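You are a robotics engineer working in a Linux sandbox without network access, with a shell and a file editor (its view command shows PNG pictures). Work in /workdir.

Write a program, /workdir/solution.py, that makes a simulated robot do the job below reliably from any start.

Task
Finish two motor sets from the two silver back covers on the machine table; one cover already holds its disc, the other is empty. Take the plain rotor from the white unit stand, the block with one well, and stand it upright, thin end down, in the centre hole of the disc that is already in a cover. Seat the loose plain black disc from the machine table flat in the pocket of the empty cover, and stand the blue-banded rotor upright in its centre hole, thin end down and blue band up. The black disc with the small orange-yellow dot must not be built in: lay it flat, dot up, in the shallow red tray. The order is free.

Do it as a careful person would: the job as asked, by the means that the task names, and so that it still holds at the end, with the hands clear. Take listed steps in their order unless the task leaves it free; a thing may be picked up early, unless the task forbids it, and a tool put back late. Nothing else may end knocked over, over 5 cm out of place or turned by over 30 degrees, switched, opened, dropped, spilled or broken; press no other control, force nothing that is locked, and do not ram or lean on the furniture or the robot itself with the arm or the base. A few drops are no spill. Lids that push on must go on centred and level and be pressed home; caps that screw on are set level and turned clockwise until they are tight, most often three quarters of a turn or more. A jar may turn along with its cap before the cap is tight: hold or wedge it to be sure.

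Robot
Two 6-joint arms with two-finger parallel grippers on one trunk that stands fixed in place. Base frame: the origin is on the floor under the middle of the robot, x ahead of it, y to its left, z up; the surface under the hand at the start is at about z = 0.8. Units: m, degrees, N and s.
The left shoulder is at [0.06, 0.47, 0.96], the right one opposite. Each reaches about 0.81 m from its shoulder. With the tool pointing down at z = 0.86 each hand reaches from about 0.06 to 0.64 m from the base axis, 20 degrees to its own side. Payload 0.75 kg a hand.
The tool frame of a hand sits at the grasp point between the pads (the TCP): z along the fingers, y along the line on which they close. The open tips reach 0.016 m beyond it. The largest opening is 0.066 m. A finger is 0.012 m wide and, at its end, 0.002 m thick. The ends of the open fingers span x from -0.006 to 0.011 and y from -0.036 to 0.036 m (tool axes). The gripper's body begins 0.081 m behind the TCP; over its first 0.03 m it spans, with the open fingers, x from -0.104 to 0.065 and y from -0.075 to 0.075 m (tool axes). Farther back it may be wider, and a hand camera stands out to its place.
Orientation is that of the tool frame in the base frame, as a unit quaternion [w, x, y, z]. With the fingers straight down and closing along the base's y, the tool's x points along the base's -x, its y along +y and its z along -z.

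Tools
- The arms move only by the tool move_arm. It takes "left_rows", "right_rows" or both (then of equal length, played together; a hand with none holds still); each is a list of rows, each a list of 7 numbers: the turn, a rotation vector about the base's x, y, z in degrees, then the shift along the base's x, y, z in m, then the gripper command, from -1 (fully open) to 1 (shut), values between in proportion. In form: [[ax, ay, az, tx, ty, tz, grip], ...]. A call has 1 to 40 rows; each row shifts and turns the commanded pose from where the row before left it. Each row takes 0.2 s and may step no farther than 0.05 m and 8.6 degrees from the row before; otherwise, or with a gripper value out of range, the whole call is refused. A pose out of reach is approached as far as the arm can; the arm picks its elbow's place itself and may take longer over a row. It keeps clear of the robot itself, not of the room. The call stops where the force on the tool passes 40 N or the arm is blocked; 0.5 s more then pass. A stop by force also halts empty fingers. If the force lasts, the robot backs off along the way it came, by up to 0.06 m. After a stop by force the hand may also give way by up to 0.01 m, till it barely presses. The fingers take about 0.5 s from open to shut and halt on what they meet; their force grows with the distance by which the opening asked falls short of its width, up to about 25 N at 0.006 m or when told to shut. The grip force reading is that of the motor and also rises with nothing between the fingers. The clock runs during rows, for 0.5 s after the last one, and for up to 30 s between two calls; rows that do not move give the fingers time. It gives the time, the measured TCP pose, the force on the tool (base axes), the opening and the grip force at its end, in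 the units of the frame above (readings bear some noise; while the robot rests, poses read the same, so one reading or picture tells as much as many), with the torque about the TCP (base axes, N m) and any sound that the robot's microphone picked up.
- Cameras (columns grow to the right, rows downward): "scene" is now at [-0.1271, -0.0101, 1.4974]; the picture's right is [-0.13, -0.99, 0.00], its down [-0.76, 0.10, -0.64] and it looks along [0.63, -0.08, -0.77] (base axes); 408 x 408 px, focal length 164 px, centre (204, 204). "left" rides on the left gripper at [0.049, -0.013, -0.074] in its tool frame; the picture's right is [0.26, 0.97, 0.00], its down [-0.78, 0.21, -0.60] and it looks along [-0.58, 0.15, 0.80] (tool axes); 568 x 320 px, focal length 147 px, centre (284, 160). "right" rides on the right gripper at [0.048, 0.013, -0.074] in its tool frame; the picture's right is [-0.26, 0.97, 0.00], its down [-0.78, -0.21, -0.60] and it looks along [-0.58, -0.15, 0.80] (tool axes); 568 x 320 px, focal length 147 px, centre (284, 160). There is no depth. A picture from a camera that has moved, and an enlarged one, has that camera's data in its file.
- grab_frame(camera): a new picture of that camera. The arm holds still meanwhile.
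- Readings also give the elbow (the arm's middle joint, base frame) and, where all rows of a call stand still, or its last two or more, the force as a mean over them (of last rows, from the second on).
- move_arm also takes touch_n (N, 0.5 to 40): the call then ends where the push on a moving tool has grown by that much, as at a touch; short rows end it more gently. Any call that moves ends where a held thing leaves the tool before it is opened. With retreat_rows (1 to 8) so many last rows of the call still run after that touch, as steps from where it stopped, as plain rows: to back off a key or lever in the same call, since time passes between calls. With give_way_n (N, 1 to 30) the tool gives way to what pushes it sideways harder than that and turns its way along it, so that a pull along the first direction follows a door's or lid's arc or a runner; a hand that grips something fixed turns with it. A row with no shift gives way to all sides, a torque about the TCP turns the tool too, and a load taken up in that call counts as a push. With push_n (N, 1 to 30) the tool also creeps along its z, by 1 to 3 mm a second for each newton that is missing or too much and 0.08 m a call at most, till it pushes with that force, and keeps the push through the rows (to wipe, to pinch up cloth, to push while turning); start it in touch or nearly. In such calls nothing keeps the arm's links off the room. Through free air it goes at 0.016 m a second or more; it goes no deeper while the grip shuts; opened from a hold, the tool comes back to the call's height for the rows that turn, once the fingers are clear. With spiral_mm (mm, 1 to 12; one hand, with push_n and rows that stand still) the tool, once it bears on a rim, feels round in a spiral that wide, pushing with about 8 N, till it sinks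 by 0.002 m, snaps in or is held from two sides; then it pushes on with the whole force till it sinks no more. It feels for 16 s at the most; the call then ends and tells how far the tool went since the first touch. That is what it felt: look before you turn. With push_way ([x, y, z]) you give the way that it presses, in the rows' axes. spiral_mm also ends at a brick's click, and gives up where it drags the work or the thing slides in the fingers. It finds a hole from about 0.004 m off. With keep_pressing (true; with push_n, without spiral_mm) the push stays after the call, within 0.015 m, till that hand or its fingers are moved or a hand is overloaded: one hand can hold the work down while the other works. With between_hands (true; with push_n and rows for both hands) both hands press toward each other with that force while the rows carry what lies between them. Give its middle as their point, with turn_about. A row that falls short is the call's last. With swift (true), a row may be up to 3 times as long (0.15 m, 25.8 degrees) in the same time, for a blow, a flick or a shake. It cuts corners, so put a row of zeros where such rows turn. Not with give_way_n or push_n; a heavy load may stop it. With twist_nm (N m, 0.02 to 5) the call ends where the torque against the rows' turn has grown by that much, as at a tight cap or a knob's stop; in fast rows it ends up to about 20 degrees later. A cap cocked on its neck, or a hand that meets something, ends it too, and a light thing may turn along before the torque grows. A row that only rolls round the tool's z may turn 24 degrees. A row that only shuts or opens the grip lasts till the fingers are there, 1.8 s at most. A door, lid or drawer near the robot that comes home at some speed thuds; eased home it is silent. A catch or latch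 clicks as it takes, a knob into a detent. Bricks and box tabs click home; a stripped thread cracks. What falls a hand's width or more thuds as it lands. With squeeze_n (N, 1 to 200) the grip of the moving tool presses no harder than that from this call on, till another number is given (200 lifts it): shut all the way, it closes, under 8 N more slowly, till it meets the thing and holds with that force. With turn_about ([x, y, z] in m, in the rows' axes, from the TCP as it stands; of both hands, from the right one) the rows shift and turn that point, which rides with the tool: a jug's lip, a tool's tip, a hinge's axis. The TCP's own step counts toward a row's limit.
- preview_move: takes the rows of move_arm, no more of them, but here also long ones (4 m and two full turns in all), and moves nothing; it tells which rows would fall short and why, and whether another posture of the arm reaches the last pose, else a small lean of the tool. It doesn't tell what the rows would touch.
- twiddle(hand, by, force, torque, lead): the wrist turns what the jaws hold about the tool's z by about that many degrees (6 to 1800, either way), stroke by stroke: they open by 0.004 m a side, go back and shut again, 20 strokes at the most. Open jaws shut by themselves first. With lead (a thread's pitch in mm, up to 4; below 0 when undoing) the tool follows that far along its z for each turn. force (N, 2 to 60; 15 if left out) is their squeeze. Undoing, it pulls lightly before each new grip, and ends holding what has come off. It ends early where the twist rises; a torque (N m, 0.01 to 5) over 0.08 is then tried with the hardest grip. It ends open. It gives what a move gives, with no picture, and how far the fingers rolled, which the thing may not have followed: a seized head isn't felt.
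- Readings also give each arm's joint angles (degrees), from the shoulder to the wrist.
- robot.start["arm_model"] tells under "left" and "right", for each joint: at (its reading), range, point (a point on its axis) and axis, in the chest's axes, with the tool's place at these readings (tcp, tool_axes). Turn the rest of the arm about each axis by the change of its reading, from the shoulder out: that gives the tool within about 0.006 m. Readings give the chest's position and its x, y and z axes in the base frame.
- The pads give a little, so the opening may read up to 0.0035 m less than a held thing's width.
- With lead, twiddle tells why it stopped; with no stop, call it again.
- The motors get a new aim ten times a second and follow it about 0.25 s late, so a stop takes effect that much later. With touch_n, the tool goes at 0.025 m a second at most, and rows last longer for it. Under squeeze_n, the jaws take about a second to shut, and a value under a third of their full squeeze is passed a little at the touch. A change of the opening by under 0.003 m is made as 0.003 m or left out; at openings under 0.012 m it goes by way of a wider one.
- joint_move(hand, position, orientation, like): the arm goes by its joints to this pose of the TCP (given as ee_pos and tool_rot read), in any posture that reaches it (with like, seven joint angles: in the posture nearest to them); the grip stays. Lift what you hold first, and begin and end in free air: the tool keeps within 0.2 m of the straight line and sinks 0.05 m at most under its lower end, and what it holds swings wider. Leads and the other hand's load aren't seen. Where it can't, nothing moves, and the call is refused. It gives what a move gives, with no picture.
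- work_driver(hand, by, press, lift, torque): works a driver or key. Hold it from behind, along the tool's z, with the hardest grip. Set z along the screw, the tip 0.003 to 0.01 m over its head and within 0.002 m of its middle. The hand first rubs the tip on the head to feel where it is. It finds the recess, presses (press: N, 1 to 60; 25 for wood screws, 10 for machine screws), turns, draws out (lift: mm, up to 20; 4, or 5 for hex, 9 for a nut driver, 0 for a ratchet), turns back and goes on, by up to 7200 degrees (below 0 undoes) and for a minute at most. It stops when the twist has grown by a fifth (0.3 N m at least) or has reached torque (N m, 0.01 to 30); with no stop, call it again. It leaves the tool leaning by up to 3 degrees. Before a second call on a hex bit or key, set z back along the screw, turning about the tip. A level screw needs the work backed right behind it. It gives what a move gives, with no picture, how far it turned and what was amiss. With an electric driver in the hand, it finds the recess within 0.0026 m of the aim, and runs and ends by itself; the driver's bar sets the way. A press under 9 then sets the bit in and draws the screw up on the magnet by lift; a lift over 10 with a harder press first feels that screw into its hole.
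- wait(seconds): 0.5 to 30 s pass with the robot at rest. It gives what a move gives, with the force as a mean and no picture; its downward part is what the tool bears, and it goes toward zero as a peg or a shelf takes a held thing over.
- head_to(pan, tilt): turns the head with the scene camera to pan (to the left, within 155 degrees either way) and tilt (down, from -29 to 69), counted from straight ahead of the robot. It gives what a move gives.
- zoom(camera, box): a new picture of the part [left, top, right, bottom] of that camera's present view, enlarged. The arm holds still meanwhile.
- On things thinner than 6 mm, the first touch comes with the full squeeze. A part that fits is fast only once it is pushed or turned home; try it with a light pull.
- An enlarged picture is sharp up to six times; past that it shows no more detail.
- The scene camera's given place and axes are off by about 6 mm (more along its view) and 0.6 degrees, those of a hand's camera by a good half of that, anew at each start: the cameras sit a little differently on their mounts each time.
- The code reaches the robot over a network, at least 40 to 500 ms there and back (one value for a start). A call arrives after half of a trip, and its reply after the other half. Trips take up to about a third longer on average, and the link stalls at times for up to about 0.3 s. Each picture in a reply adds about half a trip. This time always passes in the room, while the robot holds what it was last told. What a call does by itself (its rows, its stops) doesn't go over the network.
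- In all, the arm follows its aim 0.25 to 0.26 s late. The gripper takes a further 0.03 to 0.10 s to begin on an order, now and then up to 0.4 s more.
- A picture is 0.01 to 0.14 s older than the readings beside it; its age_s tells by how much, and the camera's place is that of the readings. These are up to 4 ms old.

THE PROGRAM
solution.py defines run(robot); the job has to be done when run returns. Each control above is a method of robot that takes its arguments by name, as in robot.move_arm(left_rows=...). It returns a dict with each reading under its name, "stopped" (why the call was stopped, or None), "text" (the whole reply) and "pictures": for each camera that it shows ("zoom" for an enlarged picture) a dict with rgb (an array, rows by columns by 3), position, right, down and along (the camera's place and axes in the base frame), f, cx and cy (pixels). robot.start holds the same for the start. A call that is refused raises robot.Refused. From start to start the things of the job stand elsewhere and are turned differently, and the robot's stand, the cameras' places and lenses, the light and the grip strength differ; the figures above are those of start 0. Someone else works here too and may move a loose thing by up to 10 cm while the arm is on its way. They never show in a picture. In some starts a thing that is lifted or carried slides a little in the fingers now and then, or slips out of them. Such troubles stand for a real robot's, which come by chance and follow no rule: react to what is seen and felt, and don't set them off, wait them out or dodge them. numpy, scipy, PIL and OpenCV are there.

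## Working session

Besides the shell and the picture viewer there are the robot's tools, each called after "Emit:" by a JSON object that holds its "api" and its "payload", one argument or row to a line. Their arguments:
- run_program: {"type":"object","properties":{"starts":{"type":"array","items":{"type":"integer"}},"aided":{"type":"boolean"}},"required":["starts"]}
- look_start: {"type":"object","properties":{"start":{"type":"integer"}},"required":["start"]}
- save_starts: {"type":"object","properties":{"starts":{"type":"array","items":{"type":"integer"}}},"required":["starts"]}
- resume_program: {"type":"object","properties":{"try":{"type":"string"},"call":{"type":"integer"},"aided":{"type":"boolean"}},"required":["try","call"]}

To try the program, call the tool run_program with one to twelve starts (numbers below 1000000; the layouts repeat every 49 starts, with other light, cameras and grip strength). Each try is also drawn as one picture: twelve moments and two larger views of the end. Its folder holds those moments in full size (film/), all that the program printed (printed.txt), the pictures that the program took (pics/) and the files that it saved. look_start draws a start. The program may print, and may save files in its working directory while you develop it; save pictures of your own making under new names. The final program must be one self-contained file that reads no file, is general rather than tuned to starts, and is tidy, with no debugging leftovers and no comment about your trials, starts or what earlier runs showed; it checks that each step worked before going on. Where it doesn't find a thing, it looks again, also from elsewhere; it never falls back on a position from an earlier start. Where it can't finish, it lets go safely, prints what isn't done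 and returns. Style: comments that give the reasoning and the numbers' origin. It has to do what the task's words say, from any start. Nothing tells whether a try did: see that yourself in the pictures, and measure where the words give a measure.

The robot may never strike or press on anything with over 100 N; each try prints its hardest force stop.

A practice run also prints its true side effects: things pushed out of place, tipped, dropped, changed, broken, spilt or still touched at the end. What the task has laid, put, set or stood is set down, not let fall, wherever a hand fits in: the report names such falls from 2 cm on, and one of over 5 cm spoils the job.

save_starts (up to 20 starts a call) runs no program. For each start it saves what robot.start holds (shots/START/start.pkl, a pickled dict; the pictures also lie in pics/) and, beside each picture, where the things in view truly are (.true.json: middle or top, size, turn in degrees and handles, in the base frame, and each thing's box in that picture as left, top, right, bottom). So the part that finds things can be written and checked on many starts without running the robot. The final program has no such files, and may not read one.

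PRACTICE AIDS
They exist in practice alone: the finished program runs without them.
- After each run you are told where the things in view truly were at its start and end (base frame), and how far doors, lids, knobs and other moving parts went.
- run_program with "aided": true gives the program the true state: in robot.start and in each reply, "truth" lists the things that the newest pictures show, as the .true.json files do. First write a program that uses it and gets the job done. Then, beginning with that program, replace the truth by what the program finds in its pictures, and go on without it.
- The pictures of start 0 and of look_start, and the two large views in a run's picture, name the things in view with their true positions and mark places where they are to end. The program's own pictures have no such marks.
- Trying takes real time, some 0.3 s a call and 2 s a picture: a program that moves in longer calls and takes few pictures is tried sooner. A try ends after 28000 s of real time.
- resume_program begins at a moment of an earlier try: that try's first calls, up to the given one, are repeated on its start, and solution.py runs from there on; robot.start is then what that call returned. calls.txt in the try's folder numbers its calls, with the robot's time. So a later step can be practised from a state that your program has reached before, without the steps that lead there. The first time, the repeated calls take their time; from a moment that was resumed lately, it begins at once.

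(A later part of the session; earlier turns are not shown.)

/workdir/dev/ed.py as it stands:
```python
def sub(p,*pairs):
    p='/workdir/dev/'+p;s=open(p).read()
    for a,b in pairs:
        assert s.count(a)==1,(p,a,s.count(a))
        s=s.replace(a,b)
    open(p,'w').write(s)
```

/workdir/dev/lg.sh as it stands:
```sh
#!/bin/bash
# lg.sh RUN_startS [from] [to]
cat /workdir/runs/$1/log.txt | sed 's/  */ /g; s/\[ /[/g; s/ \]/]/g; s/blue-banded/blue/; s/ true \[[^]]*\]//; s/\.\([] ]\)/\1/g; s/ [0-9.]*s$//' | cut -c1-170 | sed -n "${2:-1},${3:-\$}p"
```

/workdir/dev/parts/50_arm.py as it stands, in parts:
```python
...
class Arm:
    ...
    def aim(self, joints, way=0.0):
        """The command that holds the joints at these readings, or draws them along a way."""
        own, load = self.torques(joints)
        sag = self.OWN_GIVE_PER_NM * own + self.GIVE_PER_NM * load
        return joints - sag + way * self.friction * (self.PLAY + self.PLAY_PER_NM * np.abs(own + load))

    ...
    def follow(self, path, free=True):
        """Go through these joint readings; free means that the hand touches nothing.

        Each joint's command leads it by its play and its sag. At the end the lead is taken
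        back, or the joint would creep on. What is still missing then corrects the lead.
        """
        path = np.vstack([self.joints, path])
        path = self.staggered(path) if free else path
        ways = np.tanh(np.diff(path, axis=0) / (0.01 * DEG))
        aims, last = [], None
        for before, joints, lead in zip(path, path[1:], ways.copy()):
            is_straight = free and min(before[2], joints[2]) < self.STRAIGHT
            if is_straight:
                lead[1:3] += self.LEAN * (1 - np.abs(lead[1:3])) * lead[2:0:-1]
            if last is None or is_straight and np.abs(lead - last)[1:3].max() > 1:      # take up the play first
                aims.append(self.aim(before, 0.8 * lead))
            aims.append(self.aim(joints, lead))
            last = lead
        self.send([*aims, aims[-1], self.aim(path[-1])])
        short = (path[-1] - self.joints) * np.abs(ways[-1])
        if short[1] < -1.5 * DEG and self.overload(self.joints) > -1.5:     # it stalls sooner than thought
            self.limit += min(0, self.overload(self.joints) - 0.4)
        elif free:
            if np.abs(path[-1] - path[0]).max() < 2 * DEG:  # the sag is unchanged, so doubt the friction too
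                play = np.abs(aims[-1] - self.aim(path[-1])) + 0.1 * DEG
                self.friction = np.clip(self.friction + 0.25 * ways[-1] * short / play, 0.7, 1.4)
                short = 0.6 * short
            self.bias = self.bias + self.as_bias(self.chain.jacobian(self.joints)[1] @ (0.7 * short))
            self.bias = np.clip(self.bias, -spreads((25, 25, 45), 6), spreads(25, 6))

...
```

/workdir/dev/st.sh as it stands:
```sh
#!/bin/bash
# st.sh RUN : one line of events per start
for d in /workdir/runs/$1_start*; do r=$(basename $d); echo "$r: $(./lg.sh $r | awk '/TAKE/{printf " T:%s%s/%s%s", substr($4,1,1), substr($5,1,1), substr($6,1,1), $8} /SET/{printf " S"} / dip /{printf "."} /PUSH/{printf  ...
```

```bash
cd /workdir/dev; ./st.sh 043; ./lg.sh 043_start65 | grep -B4 -A3 "force on the tool" | cut -c1-150; ./lg.sh 043_start65 | grep -B6 -A3 "PRINT the left camera" | cut -c1-150; echo; ./lg.sh 043_start105 | grep -E "TAKE|SET|ASIDE|PRINT|HELD|travel" | sed -n '/TAKE dotted/,/TAKE blue/p' | cut -c1-150
```

```text
043_start105:  | T:pr/l50 S.. T:pd/r15 S.. T:dd/r35 S ! ! | T:dd/l15 ASIDE ! ! | T:dd/l5 ASIDE T:br/r60 Sd.. T:dd/r25 S.. |
043_start114:  | T:pr/l40 S.. T:pd/r5 S. T:dd/r35 S. T:br/r55 Sd.. |
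043_start65:  | T:pr/l45 S INHAND ! S.. | T:pd/r5 S. T:dd/r35 S ! S ! S... | T:br/r55 Sd.. |
 194.6 c118 SET dotted disc
 198.4 c119 line miss [1.5 1.6 4.9 0.4 -0.2] F [14 23 -1] over -0.2
 198.4 c120 v074 right dotted disc HELD ok f554 sup 0.87 n 81 sur 0.1 err [0.4 2.6 0.9] tilt 0.5/0
 198.4 c120 relieved q [61.7 59.5 38.1 22.5 53.7 -34.6] over -0.2 limit 10.7
 203.9 c121 PRINT the right arm stopped: stopped in row 19 (right hand): the force on the tool passed its limit at 40 N (the readings are from after t
 203.9 c121 SET dotted disc
 203.9 c122 v075 right dotted disc HELD ok f554 sup 0.90 n 84 sur 0.1 err [0.2 2.9 1.3] tilt 9.0/9
 203.9 c122 relieved q [61.7 52 37 22.1 53.8 -34.6] over -0.4 limit 10.7
 208.3 c123 PRINT the right arm stopped: stopped in row 15 (right hand): the force on the tool passed its limit at 40 N (the readings are from after t
 208.3 c123 SET dotted disc
 208.3 c124 v076 right dotted disc HELD ok f555 sup 0.88 n 82 sur 0.1 err [0.1 3 0.6] tilt 10.5/10
 208.3 c124 relieved q [61.7 51.5 36 21.9 53.7 -34.5] over -0.4 limit 10.7
 73.2 c37 line miss [-0.7 -1.9 1.2 -0 0.1] F [4 1 -10] over -3.1
 73.2 c38 v019 left plain rotor HELD FAIL f152 sup 0.50 n 53 sur 1.0 err [-0.7 2.4 0.8] tilt 0.1/1
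 73.2 c39 v020 left plain rotor HELD FAIL f147 sup 0.49 n 52 sur 0.4 err [-0.7 2.4 0.8] tilt 0.1/1
 73.2 c41 v021 scene plain rotor HELD ok f1035 sup 0.78 n 71 sur 2.8 err [-1.1 3.2 -1.6] tilt 1.4/1
 73.2 c41 v022 left plain rotor HELD FAIL f147 sup 0.48 n 49 sur 1.9 err [-1.1 3.2 -1.6] tilt 1.4/1
 73.2 c41 INHAND plain rotor local [5.9 0.1 8.3] err [-1.1 3.2 -1.6] tilt 1.4/1
 73.2 c41 PRINT the left camera does not show the plain rotor where it should be
 85.8 c42 line miss [0.3 0.7 -0 0.1 -0.1] F [6 0 -9] over -3.2
 85.8 c42 SET plain rotor
 85.8 c43 v023 left plain rotor HELD ok f154 sup 0.59 n 62 sur 1.4 err [-0.9 2.3 0.3] tilt 1.1/1

 130.7 c85 TAKE dotted disc right lean 35
 139.5 c87 travel right to [397.4 133.9 883.6] miss [0.7 -0.2 5 0.2 -0.1 0.2] q [57.4 57.6 35.7 16.1 54.8 -29.9] zero [-0.5 0 0.3 0.2 -0.3 0.6]
 152.3 c100 v055 right dotted disc HELD ok f510 sup 0.88 n 81 sur 0.3 err [2.4 -0.3 -0.4] tilt 0.1/0
 152.3 c100 SET dotted disc
 156.1 c102 v056 right dotted disc HELD ok f536 sup 0.76 n 70 sur 0.3 err [3.1 -0.3 0.6] tilt 0.4/0
 158.8 c103 PRINT the right arm stopped: stopped in row 6 (right hand): the held thing left the tool; the commanded pose is now the measured one
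 158.8 c103 PRINT the dotted disc is not in the fingers, which read 0 mm
 170.1 c106 travel right to [330 -440 1040] miss [-0.3 -0.4 -5.1 0.1 0.9 -0.2] q [6.5 -15.9 111.3 0.1 85.2 5.5] zero [-0.4 0.1 0.2 0.1 -0.1 0.8]
 170.1 c115 TAKE dotted disc left lean 15
 183.9 c117 travel left to [417.1 145.5 884.2] miss [1.2 0.4 2 0.3 -0.3 0] q [48 25.6 89.3 -15.8 59.5 73] zero [-0.3 0.3 -0.5 -0 -0.2 -3.1]
 193.6 c128 v070 left dotted disc HELD ok f442 sup 1.00 n 93 sur 0.3 err [5 -2.1 -0.1] tilt 0.5/0
 193.6 c128 ASIDE dotted disc [[0 0 1]
 196.1 c129 PRINT the left arm stopped: stopped in row 6 (left hand): the held thing left the tool; the commanded pose is now the measured one
 196.1 c129 PRINT the dotted disc is not in the fingers, which read 0 mm
 205.4 c131 travel left to [330 440 1040] miss [0.4 0.3 -0.6 0.2 0.2 0.2] q [6.4 -16.5 111.5 -0.6 86.1 9.9] zero [-0 0.4 -0.5 0.4 -0.7 -3.4]
 205.4 c140 TAKE dotted disc left lean 5
 219.2 c142 travel left to [421.8 142.6 883.5] miss [-0 2.3 -2 0.4 0.3 0.2] q [43.7 29.3 82.5 -5.1 67.1 63.6] zero [-0 0.4 -0.5 0.4 -0.7 -3.3]
 227.3 c152 v084 left dotted disc HELD ok f428 sup 1.00 n 92 sur 0.3 err [4.6 -1.5 0.3] tilt 0.8/0
 227.3 c152 ASIDE dotted disc [[0 0 1]
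 235.2 c154 travel left to [378 120 853.7] miss [1.7 0.3 -0.1 -0 0.1 0.1] q [47 27.3 91.8 1 56.2 -10.3] zero [0 0.3 -0.4 0.5 -0.8 -3.4]
 235.2 c155 v088 left dotted disc HELD ok f207 sup 0.96 n 85 sur 1.3 err [3.7 -1.5 1.2] tilt 0.3/1
 252.4 c161 travel left to [330 440 1040] miss [0.6 -0.7 -1.6 0.2 0.1 0.1] q [6.6 -16.4 111.5 -0.7 85.9 10.1] zero [-0 0.2 -0.2 0.5 -0.9 -3.4]
 252.4 c161 TAKE blue rotor right lean 60
 310.2 c197 TAKE dotted disc right lean 25
 323.6 c200 travel right to [376.9 115.6 884.1] miss [-0.9 -2.4 -3.2 -0.9 0.2 -0.1] q [62.5 56.2 36.2 -1.7 63.2 1.6] zero [-0.6 0.1 0.2 0.4 0.3 0.7]
 334.5 c212 v120 right dotted disc HELD ok f472 sup 0.97 n 89 sur 0.2 err [3.3 -1.4 0.1] tilt 0.4/0
 334.5 c212 SET dotted disc
 337.8 c214 v121 right dotted disc HELD ok f492 sup 0.90 n 83 sur 0.2 err [2.9 -1 0.7] tilt 0.5/1
 347.5 c215 travel right to [693.3 -263 868.3] miss [-1.9 -0.5 -3.7 -0.1 0.8 0] q [16.9 56.9 38.1 6.2 60.7 -16.4] zero [-0.5 0.2 0.1 0.4 0.2 0.7]
 347.5 c216 v122 right dotted disc HELD ok f492 sup 0.86 n 79 sur 0.2 err [0.7 -4.3 -0.2] tilt 0.6/0
 347.5 c217 v124 right dotted disc HELD ok f202 sup 0.88 n 78 sur 0.7 err [1.5 -3.9 0.1] tilt 0.5/0
 350.1 c219 v126 right dotted disc HELD ok f182 sup 0.97 n 86 sur 0.7 err [1.9 -3.6 0.4] tilt 0.3/1
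 367.7 c226 travel right to [330 -440 1040] miss [0 0.2 0.2 -0 0.6 0.2] q [6.9 -16.1 110.6 -0.4 85.7 5.4] zero [-0.5 0.1 0.1 0.4 0.2 0.7]
```

```bash
cd /workdir/dev; python3 - <<'E'
from ed import sub
sub('parts/50_arm.py', ('''            if last is None or is_straight and np.abs(lead - last)[1:3].max() > 1:      # take up the play first
                aims.append(self.aim(before, 0.8 * lead))
''','''            if last is None:    # take up the play first
                aims.append(self.aim(before, 0.8 * lead))
            elif is_straight and np.abs(lead - last)[1:3].max() > 1:    # slowly, as the shoulder trails
                aims += [self.aim(before, between) for between in np.linspace(last, lead, 5)]
'''))
E
./build.sh; cat sl.sh; ./sl.sh ../runs/03[1-9]_* ../runs/04*_* | cut -c1-200
```

```text
#!/bin/bash
for d in "$@"; do r=$(basename $d); [ -f $d/log.txt ] && ./lg.sh $r | awk -v r=$r '/TAKE/{n=$4" "$5} /taken/{t=$1;m=""} / line miss| travel |relieved| edge | dip /{m=m substr($3,1,1)} /left the tool|has slid|not in the fingers/{ if($1!=last && ($0 ~ /left the tool|has slid/ || prev !~ /provoked|left the tool/)) {print r, n, "dt", $1-t, m, $9,$10,$11; last=$1}} {prev=$0}'; done | cut -c1-100
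032_start32 blue rotor dt 6.6 l in row 14
032_start53 dotted disc dt 8.4 lr in row 5
033_start54 dotted disc dt 8.4 lr in row 11
033_start66 blue rotor dt 7.6 l in row 6
033_start67 blue rotor dt 7.6 l in row 6
034_start59 plain disc dt 3.1  in row 7
034_start59 dotted disc dt 10.9 lr in row 25
034_start67 dotted disc dt 2.8  in row 6
035_start54 blue rotor dt 8.7 l in row 6
038_start73 plain disc dt 6.2 lr in row 6
039_start77 dotted disc dt 4.6  in row 12
043_start105 dotted disc dt 6.5 lr in row 6
043_start105 dotted disc dt 2.5  in row 6
```

Emit:
{"api": "run_program", "payload": {
  "starts": [65,78,79,80,81,82,84,86,88,98],
  "aided": true
}}

```text
start 65: the program ran to its end; ended at 407 s after 212 calls; force stops 3, the hardest at 40 N; side effects: none; picture: runs/044_start65/film.png
truly, at the start (base frame, m): rotor middle [0.477, 0.115, 0.912], turned -90.0 degrees; inertia disc bore top [0.415, 0.28, 0.798], turned -102.0 degrees; inertia disc middle [0.304, -0.148, 0.804], turned -123.0 degrees; back cover pocket top [0.435, -0.078, 0.813], turned 8.0 degrees; blue banded rotor middle [0.455, -0.202, 0.82], turned -90.0 degrees; inertia disc bore top [0.304, -0.148, 0.785], turned 60.0 degrees; test disc middle [0.32, 0.173, 0.806], turned -69.0 degrees; red reject tray top [0.712, -0.182, 0.803], turned 92.0 degrees; back cover middle [0.435, -0.078, 0.812], turned 10.0 degrees; top drawer middle [0.436, 0.676, 0.637], slid to 0.0 (shut 0.0, open 0.34); bench scale middle [0.41, -0.4, 0.809], turned -90.0 degrees; back button middle [0.572, 0.45, 0.839], slid to -0.0 (shut 0.0, open 0.004); white unit stand middle [0.477, 0.115, 0.834], turned -90.0 degrees; bench scale tare button middle [0.324, -0.455, 0.819], slid to -0.0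 (shut 0.0, open 0.002); arbor press ram middle [0.66, -0.4, 1.123], slid to 0.0 (shut 0.0, open 0.039); green rack middle [0.595, 0.06, 0.811], turned -90.0 degrees
truly, at the end (base frame, m): rotor middle [0.416, 0.28, 0.88], turned -111.0 degrees; inertia disc bore top [0.416, 0.28, 0.798], turned -103.0 degrees; inertia disc middle [0.434, -0.076, 0.817], turned -141.0 degrees; back cover pocket top [0.434, -0.076, 0.813], turned 6.0 degrees; blue banded rotor middle [0.435, -0.075, 0.88], turned -2.0 degrees; inertia disc bore top [0.434, -0.076, 0.798], turned 42.0 degrees; test disc middle [0.689, -0.206, 0.81], turned -96.0 degrees; red reject tray top [0.712, -0.182, 0.803], turned 92.0 degrees; bench scale tare button middle [0.324, -0.455, 0.819], slid to -0.0 (shut 0.0, open 0.002); bench scale middle [0.41, -0.4, 0.809], turned -90.0 degrees; gauge measure button middle [0.345, -0.618, 0.842], slid to -0.0 (shut 0.0, open 0.004); gauge probe middle [0.4, -0.694, 0.955], slid to -0.0 (shut 0.0, open 0.06); inertia disc middle [0.416, 0.28, 0.817], turned -91.0 degrees; back cover middle [0.415, 0.28, 0.812], turned -90.0 degrees; counter reset button middle [0.572, 0.35, 0.839], slid to -0.0 (shut 0.0, open 0.004); arbor press ram middle [0.66, -0.4, 1.123], slid to 0.0 (shut 0.0, open 0.039)
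truly, parts that move: top drawer slides from 0 (shut) to 340 (open) mm: 0 at the start, 0 to 0 on the way, 0 at the end; back button slides from 0 (shut) to 4 (open) mm: -0 at the start, -0 to -0 on the way, -0 at the end; bench scale tare button slides from 0 (shut) to 2 (open) mm: -0 at the start, -0 to -0 on the way, -0 at the end; arbor press ram slides from 0 (shut) to 39 (open) mm: 0 at the start, 0 to 0 on the way, 0 at the end; gauge measure button slides from 0 (shut) to 4 (open) mm: -0 at the start, -0 to -0 on the way, -0 at the end; gauge probe slides from 0 (shut) to 60 (open) mm: -0 at the start, -0 to -0 on the way, -0 at the end; arbor press lever turns from 0 (shut) to 90 (open) degrees: -0 at the start, -0 to -0 on the way, -0 at the end; counter reset button slides from 0 (shut) to 4 (open) mm: -0 at the start, -0 to -0 on the way, -0 at the end
the right arm stopped: stopped in row 8 (right hand): the held thing left the tool; the commanded pose is now the measured one
the dotted disc is not in the fingers, which read 0 mm
the right arm stopped: stopped in row 13 (right hand): the force on the tool passed its limit at 40 N (the readings are from after the stop); the commanded pose is now the measured one
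the right arm stopped: stopped in row 8 (right hand): the force on the tool passed its limit at 40 N (the readings are from after the stop); the commanded pose is now the measured one
the right camera does not show the blue-banded rotor where it should be
the right arm stopped: stopped in row 3 (right hand): the force on the tool passed its limit at 40 N (the readings are from after the stop); the commanded pose is now the measured one

start 78: the program ran to its end; ended at 254 s after 150 calls; force stops 0; side effects: none; picture: runs/044_start78/film.png
truly, at the start (base frame, m): rotor middle [0.477, 0.015, 0.912], turned -90.0 degrees; inertia disc bore top [0.415, 0.18, 0.798], turned -102.0 degrees; inertia disc middle [0.331, -0.178, 0.804], turned 62.0 degrees; back cover pocket top [0.454, -0.147, 0.813], turned 66.0 degrees; blue banded rotor middle [0.455, -0.303, 0.82], turned -90.0 degrees; inertia disc bore top [0.331, -0.178, 0.785], turned -115.0 degrees; test disc middle [0.31, -0.069, 0.806], turned -56.0 degrees; red reject tray top [0.643, -0.284, 0.803], turned 87.0 degrees; index button middle [0.572, 0.4, 0.839], slid to -0.0 (shut 0.0, open 0.004); top drawer middle [0.436, 0.576, 0.637], slid to 0.0 (shut 0.0, open 0.34); back button middle [0.572, 0.35, 0.839], slid to -0.0 (shut 0.0, open 0.004); back cover middle [0.454, -0.147, 0.812], turned 68.0 degrees; bench scale middle [0.41, -0.5, 0.809], turned -90.0 degrees; press button middle [0.572, 0.3, 0.839], slid to -0.0 (shut 0.0, open 0.004); arbor press ram middle [0.66, -0.5, 1.123], slid to 0.0 (shut 0.0, open 0.039); bench scale tare button middle [0.324, -0.555, 0.819], slid to -0.0 (shut 0.0, open 0.002)
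truly, at the end (base frame, m): rotor middle [0.415, 0.179, 0.88], turned -167.0 degrees; inertia disc bore top [0.415, 0.18, 0.798], turned -102.0 degrees; inertia disc middle [0.454, -0.147, 0.817], turned 63.0 degrees; back cover pocket top [0.454, -0.147, 0.813], turned 66.0 degrees; blue banded rotor middle [0.454, -0.146, 0.88], turned 83.0 degrees; inertia disc bore top [0.454, -0.147, 0.798], turned -114.0 degrees; test disc middle [0.619, -0.283, 0.81], turned -103.0 degrees; red reject tray top [0.643, -0.284, 0.803], turned 87.0 degrees; bench scale tare button middle [0.324, -0.555, 0.819], slid to -0.0 (shut 0.0, open 0.002); bench scale middle [0.41, -0.5, 0.809], turned -90.0 degrees; gauge measure button middle [0.345, -0.718, 0.842], slid to -0.0 (shut 0.0, open 0.004); arbor press ram middle [0.66, -0.5, 1.123], slid to 0.0 (shut 0.0, open 0.039); inertia disc middle [0.415, 0.18, 0.817], turned -90.0 degrees; back cover middle [0.415, 0.18, 0.812], turned -90.0 degrees; gauge probe middle [0.4, -0.794, 0.955], slid to -0.0 (shut 0.0, open 0.06); back cover middle [0.454, -0.147, 0.812], turned 68.0 degrees
truly, parts that move: index button slides from 0 (shut) to 4 (open) mm: -0 at the start, -0 to -0 on the way, -0 at the end; top drawer slides from 0 (shut) to 340 (open) mm: 0 at the start, 0 to 0 on the way, 0 at the end; back button slides from 0 (shut) to 4 (open) mm: -0 at the start, -0 to -0 on the way, -0 at the end; press button slides from 0 (shut) to 4 (open) mm: -0 at the start, -0 to -0 on the way, -0 at the end; arbor press ram slides from 0 (shut) to 39 (open) mm: 0 at the start, 0 to 0 on the way, 0 at the end; bench scale tare button slides from 0 (shut) to 2 (open) mm: -0 at the start, -0 to -0 on the way, -0 at the end; gauge measure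 button slides from 0 (shut) to 4 (open) mm: -0 at the start, -0 to -0 on the way, -0 at the end; gauge probe slides from 0 (shut) to 60 (open) mm: -0 at the start, -0 to -0 on the way, -0 at the end

start 79: the program ran to its end; ended at 258 s after 165 calls; force stops 0; side effects: none; picture: runs/044_start79/film.png
truly, at the start (base frame, m): rotor middle [0.477, 0.065, 0.912], turned -90.0 degrees; inertia disc bore top [0.415, 0.23, 0.798], turned -102.0 degrees; inertia disc middle [0.335, -0.147, 0.804], turned 109.0 degrees; back cover pocket top [0.453, -0.146, 0.813], turned 76.0 degrees; blue banded rotor middle [0.455, -0.252, 0.82], turned -90.0 degrees; inertia disc bore top [0.335, -0.147, 0.785], turned -68.0 degrees; test disc middle [0.441, -0.047, 0.806], turned 12.0 degrees; red reject tray top [0.689, -0.28, 0.803], turned -161.0 degrees; bench scale middle [0.41, -0.45, 0.809], turned -90.0 degrees; back cover middle [0.453, -0.146, 0.812], turned 78.0 degrees; bench scale tare button middle [0.324, -0.505, 0.819], slid to -0.0 (shut 0.0, open 0.002); arbor press ram middle [0.66, -0.45, 1.123], slid to 0.0 (shut 0.0, open 0.039); arbor press lever middle [0.666, -0.495, 1.228], turned to -0.0 degrees (shut 0.0, open 90.0); top drawer middle [0.436, 0.626, 0.637], slid to 0.0 (shut 0.0, open 0.34); red reject tray middle [0.689, -0.28, 0.815], turned -161.0 degrees; gauge measure button middle [0.345, -0.668, 0.842], slid to -0.0 (shut 0.0, open 0.004)
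truly, at the end (base frame, m): rotor middle [0.416, 0.23, 0.88], turned 178.0 degrees; inertia disc bore top [0.415, 0.23, 0.798], turned -102.0 degrees; inertia disc middle [0.453, -0.146, 0.817], turned 108.0 degrees; back cover pocket top [0.453, -0.146, 0.813], turned 76.0 degrees; blue banded rotor middle [0.453, -0.145, 0.88], turned 83.0 degrees; inertia disc bore top [0.453, -0.146, 0.798], turned -69.0 degrees; test disc middle [0.667, -0.287, 0.81], turned -33.0 degrees; red reject tray top [0.689, -0.28, 0.803], turned -161.0 degrees; bench scale tare button middle [0.324, -0.505, 0.819], slid to -0.0 (shut 0.0, open 0.002); bench scale middle [0.41, -0.45, 0.809], turned -90.0 degrees; gauge measure button middle [0.345, -0.668, 0.842], slid to -0.0 (shut 0.0, open 0.004); inertia disc middle [0.415, 0.23, 0.817], turned -90.0 degrees; gauge probe middle [0.4, -0.744, 0.955], slid to -0.0 (shut 0.0, open 0.06); back cover middle [0.415, 0.23, 0.812], turned -90.0 degrees; arbor press ram middle [0.66, -0.45, 1.123], slid to 0.0 (shut 0.0, open 0.039); counter reset button middle [0.572, 0.3, 0.839], slid to -0.0 (shut 0.0, open 0.004)
truly, parts that move: bench scale tare button slides from 0 (shut) to 2 (open) mm: -0 at the start, -0 to -0 on the way, -0 at the end; arbor press ram slides from 0 (shut) to 39 (open) mm: 0 at the start, 0 to 0 on the way, 0 at the end; arbor press lever turns from 0 (shut) to 90 (open) degrees: -0 at the start, -0 to -0 on the way, -0 at the end; top drawer slides from 0 (shut) to 340 (open) mm: 0 at the start, 0 to 0 on the way, 0 at the end; gauge measure button slides from 0 (shut) to 4 (open) mm: -0 at the start, -0 to -0 on the way, -0 at the end; gauge probe slides from 0 (shut) to 60 (open) mm: -0 at the start, -0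 to -0 on the way, -0 at the end; counter reset button slides from 0 (shut) to 4 (open) mm: -0 at the start, -0 to -0 on the way, -0 at the end; index button slides from 0 (shut) to 4 (open) mm: -0 at the start, -0 to -0 on the way, -0 at the end

start 80: the program ran to its end; ended at 575 s after 293 calls; force stops 0; side effects: done rack was pushed out of place; unit stand was pushed out of place; picture: runs/044_start80/film.png
truly, at the start (base frame, m): rotor middle [0.477, 0.065, 0.912], turned -90.0 degrees; inertia disc bore top [0.415, 0.23, 0.798], turned -102.0 degrees; inertia disc middle [0.33, -0.213, 0.804], turned 174.0 degrees; back cover pocket top [0.476, -0.158, 0.813], turned -90.0 degrees; blue banded rotor middle [0.455, -0.252, 0.82], turned -90.0 degrees; inertia disc bore top [0.33, -0.213, 0.785], turned -3.0 degrees; test disc middle [0.34, 0.119, 0.806], turned -151.0 degrees; red reject tray top [0.679, -0.245, 0.803], turned -116.0 degrees; white unit stand middle [0.477, 0.065, 0.834], turned -90.0 degrees; inertia disc middle [0.415, 0.23, 0.817], turned -90.0 degrees; back cover middle [0.415, 0.23, 0.812], turned -90.0 degrees; green rack middle [0.595, 0.01, 0.811], turned -90.0 degrees; red emergency stop middle [0.615, 0.195, 0.858], slid to 0.0 (shut 0.0, open 0.008); press power switch middle [0.576, 0.25, 0.844], turned to 90.0 degrees (shut 0.0, open 90.0); back cover middle [0.476, -0.158, 0.812], turned -88.0 degrees; bench scale middle [0.41, -0.45, 0.809], turned -90.0 degrees
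truly, at the end (base frame, m): rotor middle [0.541, 0.085, 0.912], turned -77.0 degrees; inertia disc bore top [0.415, 0.23, 0.798], turned -102.0 degrees; inertia disc middle [0.475, -0.158, 0.817], turned -155.0 degrees; back cover pocket top [0.476, -0.158, 0.813], turned -90.0 degrees; blue banded rotor middle [0.476, -0.157, 0.88], turned 82.0 degrees; inertia disc bore top [0.475, -0.158, 0.798], turned 28.0 degrees; test disc middle [0.675, -0.244, 0.81], turned 165.0 degrees; red reject tray top [0.679, -0.245, 0.803], turned -117.0 degrees; bench scale tare button middle [0.324, -0.505, 0.819], slid to -0.0 (shut 0.0, open 0.002); bench scale middle [0.41, -0.45, 0.809], turned -90.0 degrees; gauge measure button middle [0.345, -0.668, 0.842], slid to -0.0 (shut 0.0, open 0.004); inertia disc middle [0.415, 0.23, 0.817], turned -90.0 degrees; back button middle [0.572, 0.4, 0.839], slid to -0.0 (shut 0.0, open 0.004); back cover middle [0.415, 0.23, 0.812], turned -90.0 degrees; press button middle [0.572, 0.35, 0.839], slid to -0.0 (shut 0.0, open 0.004); gauge probe middle [0.4, -0.744, 0.955], slid to -0.0 (shut 0.0, open 0.06)
truly, parts that move: red emergency stop slides from 0 (shut) to 8 (open) mm: 0 at the start, 0 to 0 on the way, 0 at the end; press power switch turns from 0 (shut) to 90 (open) degrees: 90 at the start, 90 to 90 on the way, 90 at the end; bench scale tare button slides from 0 (shut) to 2 (open) mm: -0 at the start, -0 to -0 on the way, -0 at the end; gauge measure button slides from 0 (shut) to 4 (open) mm: -0 at the start, -0 to -0 on the way, -0 at the end; gauge probe slides from 0 (shut) to 60 (open) mm: -0 at the start, -0 to -0 on the way, -0 at the end; arbor press ram slides from 0 (shut) to 39 (open) mm: 0 at the start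, 0 to 0 on the way, 0 at the end; index button slides from 0 (shut) to 4 (open) mm: -0 at the start, -0 to -0 on the way, -0 at the end; back button slides from 0 (shut) to 4 (open) mm: -0 at the start, -0 to -0 on the way, -0 at the end
the right camera does not show the plain rotor where it should be
no hand can bring the plain rotor to its place
Not done: the plain rotor is not seen in place in the built-in disc.

start 81: the program ran to its end; ended at 331 s after 157 calls; force stops 0; side effects: none; picture: runs/044_start81/film.png
truly, at the start (base frame, m): rotor middle [0.477, 0.065, 0.912], turned -90.0 degrees; inertia disc bore top [0.415, 0.23, 0.798], turned -102.0 degrees; inertia disc middle [0.326, -0.228, 0.804], turned -167.0 degrees; back cover pocket top [0.437, -0.078, 0.813], turned 81.0 degrees; blue banded rotor middle [0.455, -0.253, 0.82], turned -90.0 degrees; inertia disc bore top [0.326, -0.228, 0.785], turned 16.0 degrees; test disc middle [0.306, 0.088, 0.806], turned 53.0 degrees; red reject tray top [0.637, -0.264, 0.803], turned -174.0 degrees; back cover middle [0.437, -0.078, 0.812], turned 83.0 degrees; white unit stand middle [0.477, 0.065, 0.834], turned -90.0 degrees; bench scale middle [0.41, -0.45, 0.809], turned -90.0 degrees; bench scale tare button middle [0.324, -0.505, 0.819], slid to -0.0 (shut 0.0, open 0.002); green rack middle [0.595, 0.01, 0.811], turned -90.0 degrees; red reject tray middle [0.637, -0.264, 0.815], turned -174.0 degrees; top drawer middle [0.436, 0.626, 0.637], slid to 0.0 (shut 0.0, open 0.34)
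truly, at the end (base frame, m): rotor middle [0.416, 0.229, 0.88], turned 180.0 degrees; inertia disc bore top [0.416, 0.229, 0.798], turned -102.0 degrees; inertia disc middle [0.437, -0.079, 0.817], turned -154.0 degrees; back cover pocket top [0.436, -0.079, 0.813], turned 81.0 degrees; blue banded rotor middle [0.437, -0.078, 0.88], turned 71.0 degrees; inertia disc bore top [0.437, -0.079, 0.798], turned 29.0 degrees; test disc middle [0.636, -0.264, 0.81], turned 9.0 degrees; red reject tray top [0.637, -0.264, 0.803], turned -174.0 degrees; bench scale tare button middle [0.324, -0.505, 0.819], slid to -0.0 (shut 0.0, open 0.002); bench scale middle [0.41, -0.45, 0.809], turned -90.0 degrees; gauge measure button middle [0.345, -0.668, 0.842], slid to -0.0 (shut 0.0, open 0.004); inertia disc middle [0.416, 0.229, 0.817], turned -90.0 degrees; gauge probe middle [0.4, -0.744, 0.955], slid to -0.0 (shut 0.0, open 0.06); back cover middle [0.415, 0.23, 0.812], turned -90.0 degrees; arbor press ram middle [0.66, -0.45, 1.123], slid to 0.0 (shut 0.0, open 0.039); press power switch middle [0.576, 0.25, 0.844], turned to 90.0 degrees (shut 0.0, open 90.0)
truly, parts that move: bench scale tare button slides from 0 (shut) to 2 (open) mm: -0 at the start, -0 to -0 on the way, -0 at the end; top drawer slides from 0 (shut) to 340 (open) mm: 0 at the start, 0 to 0 on the way, 0 at the end; gauge measure button slides from 0 (shut) to 4 (open) mm: -0 at the start, -0 to -0 on the way, -0 at the end; gauge probe slides from 0 (shut) to 60 (open) mm: -0 at the start, -0 to -0 on the way, -0 at the end; arbor press ram slides from 0 (shut) to 39 (open) mm: 0 at the start, 0 to 0 on the way, 0 at the end; arbor press lever turns from 0 (shut) to 90 (open) degrees: -0 at the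 start, -0 to -0 on the way, -0 at the end; press power switch turns from 0 (shut) to 90 (open) degrees: 90 at the start, 90 to 90 on the way, 90 at the end; index button slides from 0 (shut) to 4 (open) mm: -0 at the start, -0 to -0 on the way, -0 at the end

start 82: the program ran to its end; ended at 291 s after 167 calls; force stops 0; side effects: none; picture: runs/044_start82/film.png
truly, at the start (base frame, m): rotor middle [0.477, 0.065, 0.912], turned -90.0 degrees; inertia disc bore top [0.415, 0.23, 0.798], turned -102.0 degrees; inertia disc middle [0.372, -0.125, 0.804], turned 173.0 degrees; back cover pocket top [0.481, -0.069, 0.813], turned -93.0 degrees; blue banded rotor middle [0.455, -0.253, 0.82], turned -90.0 degrees; inertia disc bore top [0.372, -0.125, 0.785], turned -4.0 degrees; test disc middle [0.343, -0.03, 0.806], turned -41.0 degrees; red reject tray top [0.665, -0.219, 0.803], turned -115.0 degrees; back cover middle [0.481, -0.069, 0.812], turned -91.0 degrees; index button middle [0.572, 0.45, 0.839], slid to -0.0 (shut 0.0, open 0.004); bench scale middle [0.41, -0.45, 0.809], turned -90.0 degrees; white unit stand middle [0.477, 0.065, 0.834], turned -90.0 degrees; back button middle [0.572, 0.4, 0.839], slid to -0.0 (shut 0.0, open 0.004); bench scale tare button middle [0.324, -0.505, 0.819], slid to -0.0 (shut 0.0, open 0.002); top drawer middle [0.436, 0.626, 0.637], slid to 0.0 (shut 0.0, open 0.34); arbor press ram middle [0.66, -0.45, 1.123], slid to 0.0 (shut 0.0, open 0.039)
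truly, at the end (base frame, m): rotor middle [0.415, 0.229, 0.88], turned -101.0 degrees; inertia disc bore top [0.415, 0.23, 0.798], turned -102.0 degrees; inertia disc middle [0.481, -0.069, 0.817], turned -173.0 degrees; back cover pocket top [0.481, -0.069, 0.813], turned -93.0 degrees; blue banded rotor middle [0.482, -0.068, 0.88], turned 70.0 degrees; inertia disc bore top [0.481, -0.069, 0.798], turned 10.0 degrees; test disc middle [0.663, -0.219, 0.81], turned -2.0 degrees; red reject tray top [0.665, -0.219, 0.803], turned -115.0 degrees; bench scale tare button middle [0.324, -0.505, 0.819], slid to -0.0 (shut 0.0, open 0.002); bench scale middle [0.41, -0.45, 0.809], turned -90.0 degrees; gauge measure button middle [0.345, -0.668, 0.842], slid to -0.0 (shut 0.0, open 0.004); gauge probe middle [0.4, -0.744, 0.955], slid to -0.0 (shut 0.0, open 0.06); inertia disc middle [0.415, 0.23, 0.817], turned -90.0 degrees; back cover middle [0.415, 0.23, 0.812], turned -90.0 degrees; arbor press ram middle [0.66, -0.45, 1.123], slid to 0.0 (shut 0.0, open 0.039); arbor press lever middle [0.666, -0.495, 1.228], turned to -0.0 degrees (shut 0.0, open 90.0)
truly, parts that move: index button slides from 0 (shut) to 4 (open) mm: -0 at the start, -0 to -0 on the way, -0 at the end; back button slides from 0 (shut) to 4 (open) mm: -0 at the start, -0 to -0 on the way, -0 at the end; bench scale tare button slides from 0 (shut) to 2 (open) mm: -0 at the start, -0 to -0 on the way, -0 at the end; top drawer slides from 0 (shut) to 340 (open) mm: 0 at the start, 0 to 0 on the way, 0 at the end; arbor press ram slides from 0 (shut) to 39 (open) mm: 0 at the start, 0 to 0 on the way, 0 at the end; gauge measure button slides from 0 (shut) to 4 (open) mm: -0 at the start,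 -0 to -0 on the way, -0 at the end; gauge probe slides from 0 (shut) to 60 (open) mm: -0 at the start, -0 to -0 on the way, -0 at the end; arbor press lever turns from 0 (shut) to 90 (open) degrees: -0 at the start, -0 to -0 on the way, -0 at the end
the right camera does not show the dotted disc where it should be

start 84: the program ran to its end; ended at 276 s after 192 calls; force stops 0; side effects: none; picture: runs/044_start84/film.png
truly, at the start (base frame, m): rotor middle [0.527, 0.065, 0.912], turned -90.0 degrees; inertia disc bore top [0.465, 0.23, 0.798], turned -102.0 degrees; inertia disc middle [0.36, -0.203, 0.804], turned -26.0 degrees; back cover pocket top [0.509, -0.152, 0.813], turned -30.0 degrees; blue banded rotor middle [0.505, -0.252, 0.82], turned -90.0 degrees; inertia disc bore top [0.36, -0.203, 0.785], turned 157.0 degrees; test disc middle [0.381, 0.045, 0.806], turned 53.0 degrees; red reject tray top [0.7, -0.251, 0.803], turned -64.0 degrees; back cover middle [0.509, -0.152, 0.812], turned -28.0 degrees; bench scale middle [0.46, -0.45, 0.809], turned -90.0 degrees; bench scale tare button middle [0.374, -0.505, 0.819], slid to -0.0 (shut 0.0, open 0.002); arbor press ram middle [0.71, -0.45, 1.123], slid to 0.0 (shut 0.0, open 0.039); red reject tray middle [0.7, -0.251, 0.815], turned -64.0 degrees; white unit stand middle [0.527, 0.065, 0.834], turned -90.0 degrees; green rack middle [0.645, 0.01, 0.811], turned -90.0 degrees; arbor press lever middle [0.716, -0.495, 1.228], turned to -0.0 degrees (shut 0.0, open 90.0)
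truly, at the end (base frame, m): rotor middle [0.467, 0.23, 0.88], turned -107.0 degrees; inertia disc bore top [0.466, 0.23, 0.798], turned -103.0 degrees; inertia disc middle [0.509, -0.152, 0.817], turned -41.0 degrees; back cover pocket top [0.509, -0.152, 0.813], turned -30.0 degrees; blue banded rotor middle [0.51, -0.152, 0.88], turned -142.0 degrees; inertia disc bore top [0.509, -0.152, 0.798], turned 142.0 degrees; test disc middle [0.678, -0.261, 0.81], turned 21.0 degrees; red reject tray top [0.7, -0.251, 0.803], turned -63.0 degrees; bench scale tare button middle [0.374, -0.505, 0.819], slid to -0.0 (shut 0.0, open 0.002); bench scale middle [0.46, -0.45, 0.809], turned -90.0 degrees; gauge measure button middle [0.395, -0.668, 0.842], slid to -0.0 (shut 0.0, open 0.004); inertia disc middle [0.466, 0.23, 0.817], turned -91.0 degrees; back cover middle [0.465, 0.23, 0.812], turned -90.0 degrees; arbor press ram middle [0.71, -0.45, 1.123], slid to 0.0 (shut 0.0, open 0.039); press power switch middle [0.626, 0.25, 0.844], turned to 90.0 degrees (shut 0.0, open 90.0); back cover middle [0.509, -0.152, 0.812], turned -28.0 degrees
truly, parts that move: bench scale tare button slides from 0 (shut) to 2 (open) mm: -0 at the start, -0 to -0 on the way, -0 at the end; arbor press ram slides from 0 (shut) to 39 (open) mm: 0 at the start, 0 to 0 on the way, 0 at the end; arbor press lever turns from 0 (shut) to 90 (open) degrees: -0 at the start, -0 to -0 on the way, -0 at the end; gauge measure button slides from 0 (shut) to 4 (open) mm: -0 at the start, -0 to -0 on the way, -0 at the end; gauge probe slides from 0 (shut) to 60 (open) mm: -0 at the start, -0 to -0 on the way, -0 at the end; top drawer slides from 0 (shut) to 340 (open) mm: 0 at the start, 0 to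 0 on the way, 0 at the end; press power switch turns from 0 (shut) to 90 (open) degrees: 90 at the start, 90 to 90 on the way, 90 at the end; index button slides from 0 (shut) to 4 (open) mm: -0 at the start, -0 to -0 on the way, -0 at the end
the right camera does not show the blue-banded rotor where it should be

start 86: the program ran to its end; ended at 237 s after 157 calls; force stops 0; side effects: none; picture: runs/044_start86/film.png
truly, at the start (base frame, m): rotor middle [0.477, 0.065, 0.912], turned -90.0 degrees; inertia disc bore top [0.415, 0.23, 0.798], turned -102.0 degrees; inertia disc middle [0.303, -0.165, 0.804], turned -52.0 degrees; back cover pocket top [0.444, -0.065, 0.813], turned 60.0 degrees; blue banded rotor middle [0.455, -0.253, 0.82], turned -90.0 degrees; inertia disc bore top [0.303, -0.165, 0.785], turned 131.0 degrees; test disc middle [0.303, 0.049, 0.806], turned -127.0 degrees; red reject tray top [0.665, -0.206, 0.803], turned -11.0 degrees; back cover middle [0.444, -0.065, 0.812], turned 62.0 degrees; bench scale middle [0.41, -0.45, 0.809], turned -90.0 degrees; top drawer middle [0.436, 0.626, 0.637], slid to 0.0 (shut 0.0, open 0.34); white unit stand middle [0.477, 0.065, 0.834], turned -90.0 degrees; bench scale tare button middle [0.324, -0.505, 0.819], slid to -0.0 (shut 0.0, open 0.002)
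truly, at the end (base frame, m): rotor middle [0.415, 0.229, 0.88], turned -106.0 degrees; inertia disc bore top [0.416, 0.23, 0.798], turned -102.0 degrees; inertia disc middle [0.444, -0.064, 0.817], turned -51.0 degrees; back cover pocket top [0.444, -0.065, 0.813], turned 60.0 degrees; blue banded rotor middle [0.445, -0.064, 0.88], turned 71.0 degrees; inertia disc bore top [0.444, -0.064, 0.798], turned 132.0 degrees; test disc middle [0.641, -0.203, 0.81], turned 169.0 degrees; red reject tray top [0.665, -0.206, 0.803], turned -11.0 degrees; bench scale tare button middle [0.324, -0.505, 0.819], slid to -0.0 (shut 0.0, open 0.002); bench scale middle [0.41, -0.45, 0.809], turned -90.0 degrees; gauge measure button middle [0.345, -0.668, 0.842], slid to -0.0 (shut 0.0, open 0.004); inertia disc middle [0.416, 0.23, 0.817], turned -90.0 degrees; gauge probe middle [0.4, -0.744, 0.955], slid to -0.0 (shut 0.0, open 0.06); back cover middle [0.415, 0.23, 0.812], turned -90.0 degrees; arbor press ram middle [0.66, -0.45, 1.123], slid to 0.0 (shut 0.0, open 0.039); press power switch middle [0.576, 0.25, 0.844], turned to 90.0 degrees (shut 0.0, open 90.0)
truly, parts that move: top drawer slides from 0 (shut) to 340 (open) mm: 0 at the start, 0 to 0 on the way, 0 at the end; bench scale tare button slides from 0 (shut) to 2 (open) mm: -0 at the start, -0 to -0 on the way, -0 at the end; gauge measure button slides from 0 (shut) to 4 (open) mm: -0 at the start, -0 to -0 on the way, -0 at the end; arbor press ram slides from 0 (shut) to 39 (open) mm: 0 at the start, 0 to 0 on the way, 0 at the end; arbor press lever turns from 0 (shut) to 90 (open) degrees: -0 at the start, -0 to -0 on the way, -0 at the end; gauge air valve turns from 0 (shut) to 90 (open) degrees: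 0 at the start, 0 to 0 on the way, 0 at the end; press power switch turns from 0 (shut) to 90 (open) degrees: 90 at the start, 90 to 90 on the way, 90 at the end; index button slides from 0 (shut) to 4 (open) mm: -0 at the start, -0 to -0 on the way, -0 at the end

start 88: the program ran to its end; ended at 290 s after 158 calls; force stops 0; side effects: none; picture: runs/044_start88/film.png
truly, at the start (base frame, m): rotor middle [0.477, 0.065, 0.912], turned -90.0 degrees; inertia disc bore top [0.415, 0.23, 0.798], turned -102.0 degrees; inertia disc middle [0.299, -0.198, 0.804], turned 6.0 degrees; back cover pocket top [0.444, -0.059, 0.813], turned -36.0 degrees; blue banded rotor middle [0.455, -0.252, 0.82], turned -90.0 degrees; inertia disc bore top [0.299, -0.198, 0.785], turned -171.0 degrees; test disc middle [0.339, -0.018, 0.806], turned -81.0 degrees; red reject tray top [0.699, -0.242, 0.803], turned 153.0 degrees; bench scale middle [0.41, -0.45, 0.809], turned -90.0 degrees; bench scale tare button middle [0.324, -0.505, 0.819], slid to -0.0 (shut 0.0, open 0.002); arbor press ram middle [0.66, -0.45, 1.123], slid to 0.0 (shut 0.0, open 0.039); back cover middle [0.444, -0.059, 0.812], turned -34.0 degrees; top drawer middle [0.436, 0.626, 0.637], slid to 0.0 (shut 0.0, open 0.34); arbor press lever middle [0.666, -0.495, 1.228], turned to -0.0 degrees (shut 0.0, open 90.0); red reject tray middle [0.699, -0.242, 0.815], turned 153.0 degrees; gauge measure button middle [0.345, -0.668, 0.842], slid to -0.0 (shut 0.0, open 0.004)
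truly, at the end (base frame, m): rotor middle [0.416, 0.23, 0.88], turned 174.0 degrees; inertia disc bore top [0.415, 0.23, 0.798], turned -102.0 degrees; inertia disc middle [0.444, -0.059, 0.817], turned 5.0 degrees; back cover pocket top [0.444, -0.059, 0.813], turned -36.0 degrees; blue banded rotor middle [0.444, -0.058, 0.88], turned 69.0 degrees; inertia disc bore top [0.444, -0.059, 0.798], turned -172.0 degrees; test disc middle [0.695, -0.243, 0.81], turned -63.0 degrees; red reject tray top [0.699, -0.242, 0.803], turned 153.0 degrees; bench scale tare button middle [0.324, -0.505, 0.819], slid to -0.0 (shut 0.0, open 0.002); bench scale middle [0.41, -0.45, 0.809], turned -90.0 degrees; gauge measure button middle [0.345, -0.668, 0.842], slid to -0.0 (shut 0.0, open 0.004); inertia disc middle [0.415, 0.23, 0.817], turned -90.0 degrees; gauge probe middle [0.4, -0.744, 0.955], slid to -0.0 (shut 0.0, open 0.06); back cover middle [0.415, 0.23, 0.812], turned -90.0 degrees; arbor press ram middle [0.66, -0.45, 1.123], slid to 0.0 (shut 0.0, open 0.039); press power switch middle [0.576, 0.25, 0.844], turned to 90.0 degrees (shut 0.0, open 90.0)
truly, parts that move: bench scale tare button slides from 0 (shut) to 2 (open) mm: -0 at the start, -0 to -0 on the way, -0 at the end; arbor press ram slides from 0 (shut) to 39 (open) mm: 0 at the start, 0 to 0 on the way, 0 at the end; top drawer slides from 0 (shut) to 340 (open) mm: 0 at the start, 0 to 0 on the way, 0 at the end; arbor press lever turns from 0 (shut) to 90 (open) degrees: -0 at the start, -0 to -0 on the way, -0 at the end; gauge measure button slides from 0 (shut) to 4 (open) mm: -0 at the start, -0 to -0 on the way, -0 at the end; gauge probe slides from 0 (shut) to 60 (open) mm: -0 at the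 start, -0 to -0 on the way, -0 at the end; gauge air valve turns from 0 (shut) to 90 (open) degrees: 0 at the start, 0 to 0 on the way, 0 at the end; press power switch turns from 0 (shut) to 90 (open) degrees: 90 at the start, 90 to 90 on the way, 90 at the end

start 98: the program ran to its end; ended at 791 s after 348 calls; force stops 0; side effects: done rack was pushed out of place; unit stand was pushed out of place; picture: runs/044_start98/film.png
truly, at the start (base frame, m): rotor middle [0.477, 0.065, 0.912], turned -90.0 degrees; inertia disc bore top [0.415, 0.23, 0.798], turned -102.0 degrees; inertia disc middle [0.358, -0.09, 0.804], turned -128.0 degrees; back cover pocket top [0.466, -0.138, 0.813], turned -85.0 degrees; blue banded rotor middle [0.455, -0.253, 0.82], turned -90.0 degrees; inertia disc bore top [0.358, -0.09, 0.785], turned 55.0 degrees; test disc middle [0.353, 0.067, 0.806], turned 76.0 degrees; red reject tray top [0.658, -0.267, 0.803], turned 90.0 degrees; back cover middle [0.466, -0.138, 0.812], turned -83.0 degrees; white unit stand middle [0.477, 0.065, 0.834], turned -90.0 degrees; inertia disc middle [0.415, 0.23, 0.817], turned -90.0 degrees; bench scale middle [0.41, -0.45, 0.809], turned -90.0 degrees; back cover middle [0.415, 0.23, 0.812], turned -90.0 degrees; red reject tray middle [0.658, -0.267, 0.815], turned 90.0 degrees; bench scale tare button middle [0.324, -0.505, 0.819], slid to -0.0 (shut 0.0, open 0.002); green rack middle [0.595, 0.01, 0.811], turned -90.0 degrees
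truly, at the end (base frame, m): rotor middle [0.538, 0.051, 0.912], turned -61.0 degrees; inertia disc bore top [0.415, 0.23, 0.798], turned -102.0 degrees; inertia disc middle [0.467, -0.137, 0.817], turned -145.0 degrees; back cover pocket top [0.467, -0.138, 0.813], turned -85.0 degrees; blue banded rotor middle [0.468, -0.137, 0.88], turned 102.0 degrees; inertia disc bore top [0.467, -0.137, 0.798], turned 38.0 degrees; test disc middle [0.633, -0.267, 0.81], turned 29.0 degrees; red reject tray top [0.658, -0.267, 0.803], turned 90.0 degrees; bench scale tare button middle [0.324, -0.505, 0.819], slid to -0.0 (shut 0.0, open 0.002); bench scale middle [0.41, -0.45, 0.809], turned -90.0 degrees; gauge measure button middle [0.345, -0.668, 0.842], slid to -0.0 (shut 0.0, open 0.004); back button middle [0.572, 0.4, 0.839], slid to -0.0 (shut 0.0, open 0.004); inertia disc middle [0.415, 0.23, 0.817], turned -90.0 degrees; back cover middle [0.415, 0.23, 0.812], turned -90.0 degrees; press button middle [0.572, 0.35, 0.839], slid to -0.0 (shut 0.0, open 0.004); gauge probe middle [0.4, -0.744, 0.955], slid to -0.0 (shut 0.0, open 0.06)
truly, parts that move: bench scale tare button slides from 0 (shut) to 2 (open) mm: -0 at the start, -0 to -0 on the way, -0 at the end; gauge measure button slides from 0 (shut) to 4 (open) mm: -0 at the start, -0 to -0 on the way, -0 at the end; arbor press ram slides from 0 (shut) to 39 (open) mm: 0 at the start, 0 to 0 on the way, 0 at the end; press power switch turns from 0 (shut) to 90 (open) degrees: 90 at the start, 90 to 90 on the way, 90 at the end; arbor press lever turns from 0 (shut) to 90 (open) degrees: -0 at the start, -0 to -0 on the way, -0 at the end; index button slides from 0 (shut) to 4 (open) mm: -0 at the start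, -0 to -0 on the way, -0 at the end; back button slides from 0 (shut) to 4 (open) mm: -0 at the start, -0 to -0 on the way, -0 at the end; press button slides from 0 (shut) to 4 (open) mm: -0 at the start, -0 to -0 on the way, -0 at the end
the left camera does not show the plain rotor where it should be
the left camera does not show the plain rotor where it should be
the right arm stopped: stopped in row 8 (right hand): the held thing left the tool; the commanded pose is now the measured one
the blue-banded rotor is not in the fingers, which read 0 mm
no hand can bring the plain rotor to its place
the right arm stopped: stopped in row 6 (right hand): the held thing left the tool; the commanded pose is now the measured one
the blue-banded rotor is not in the fingers, which read 0 mm
no hand can bring the plain rotor to its place
Not done: the plain rotor is not seen in place in the built-in disc.
```

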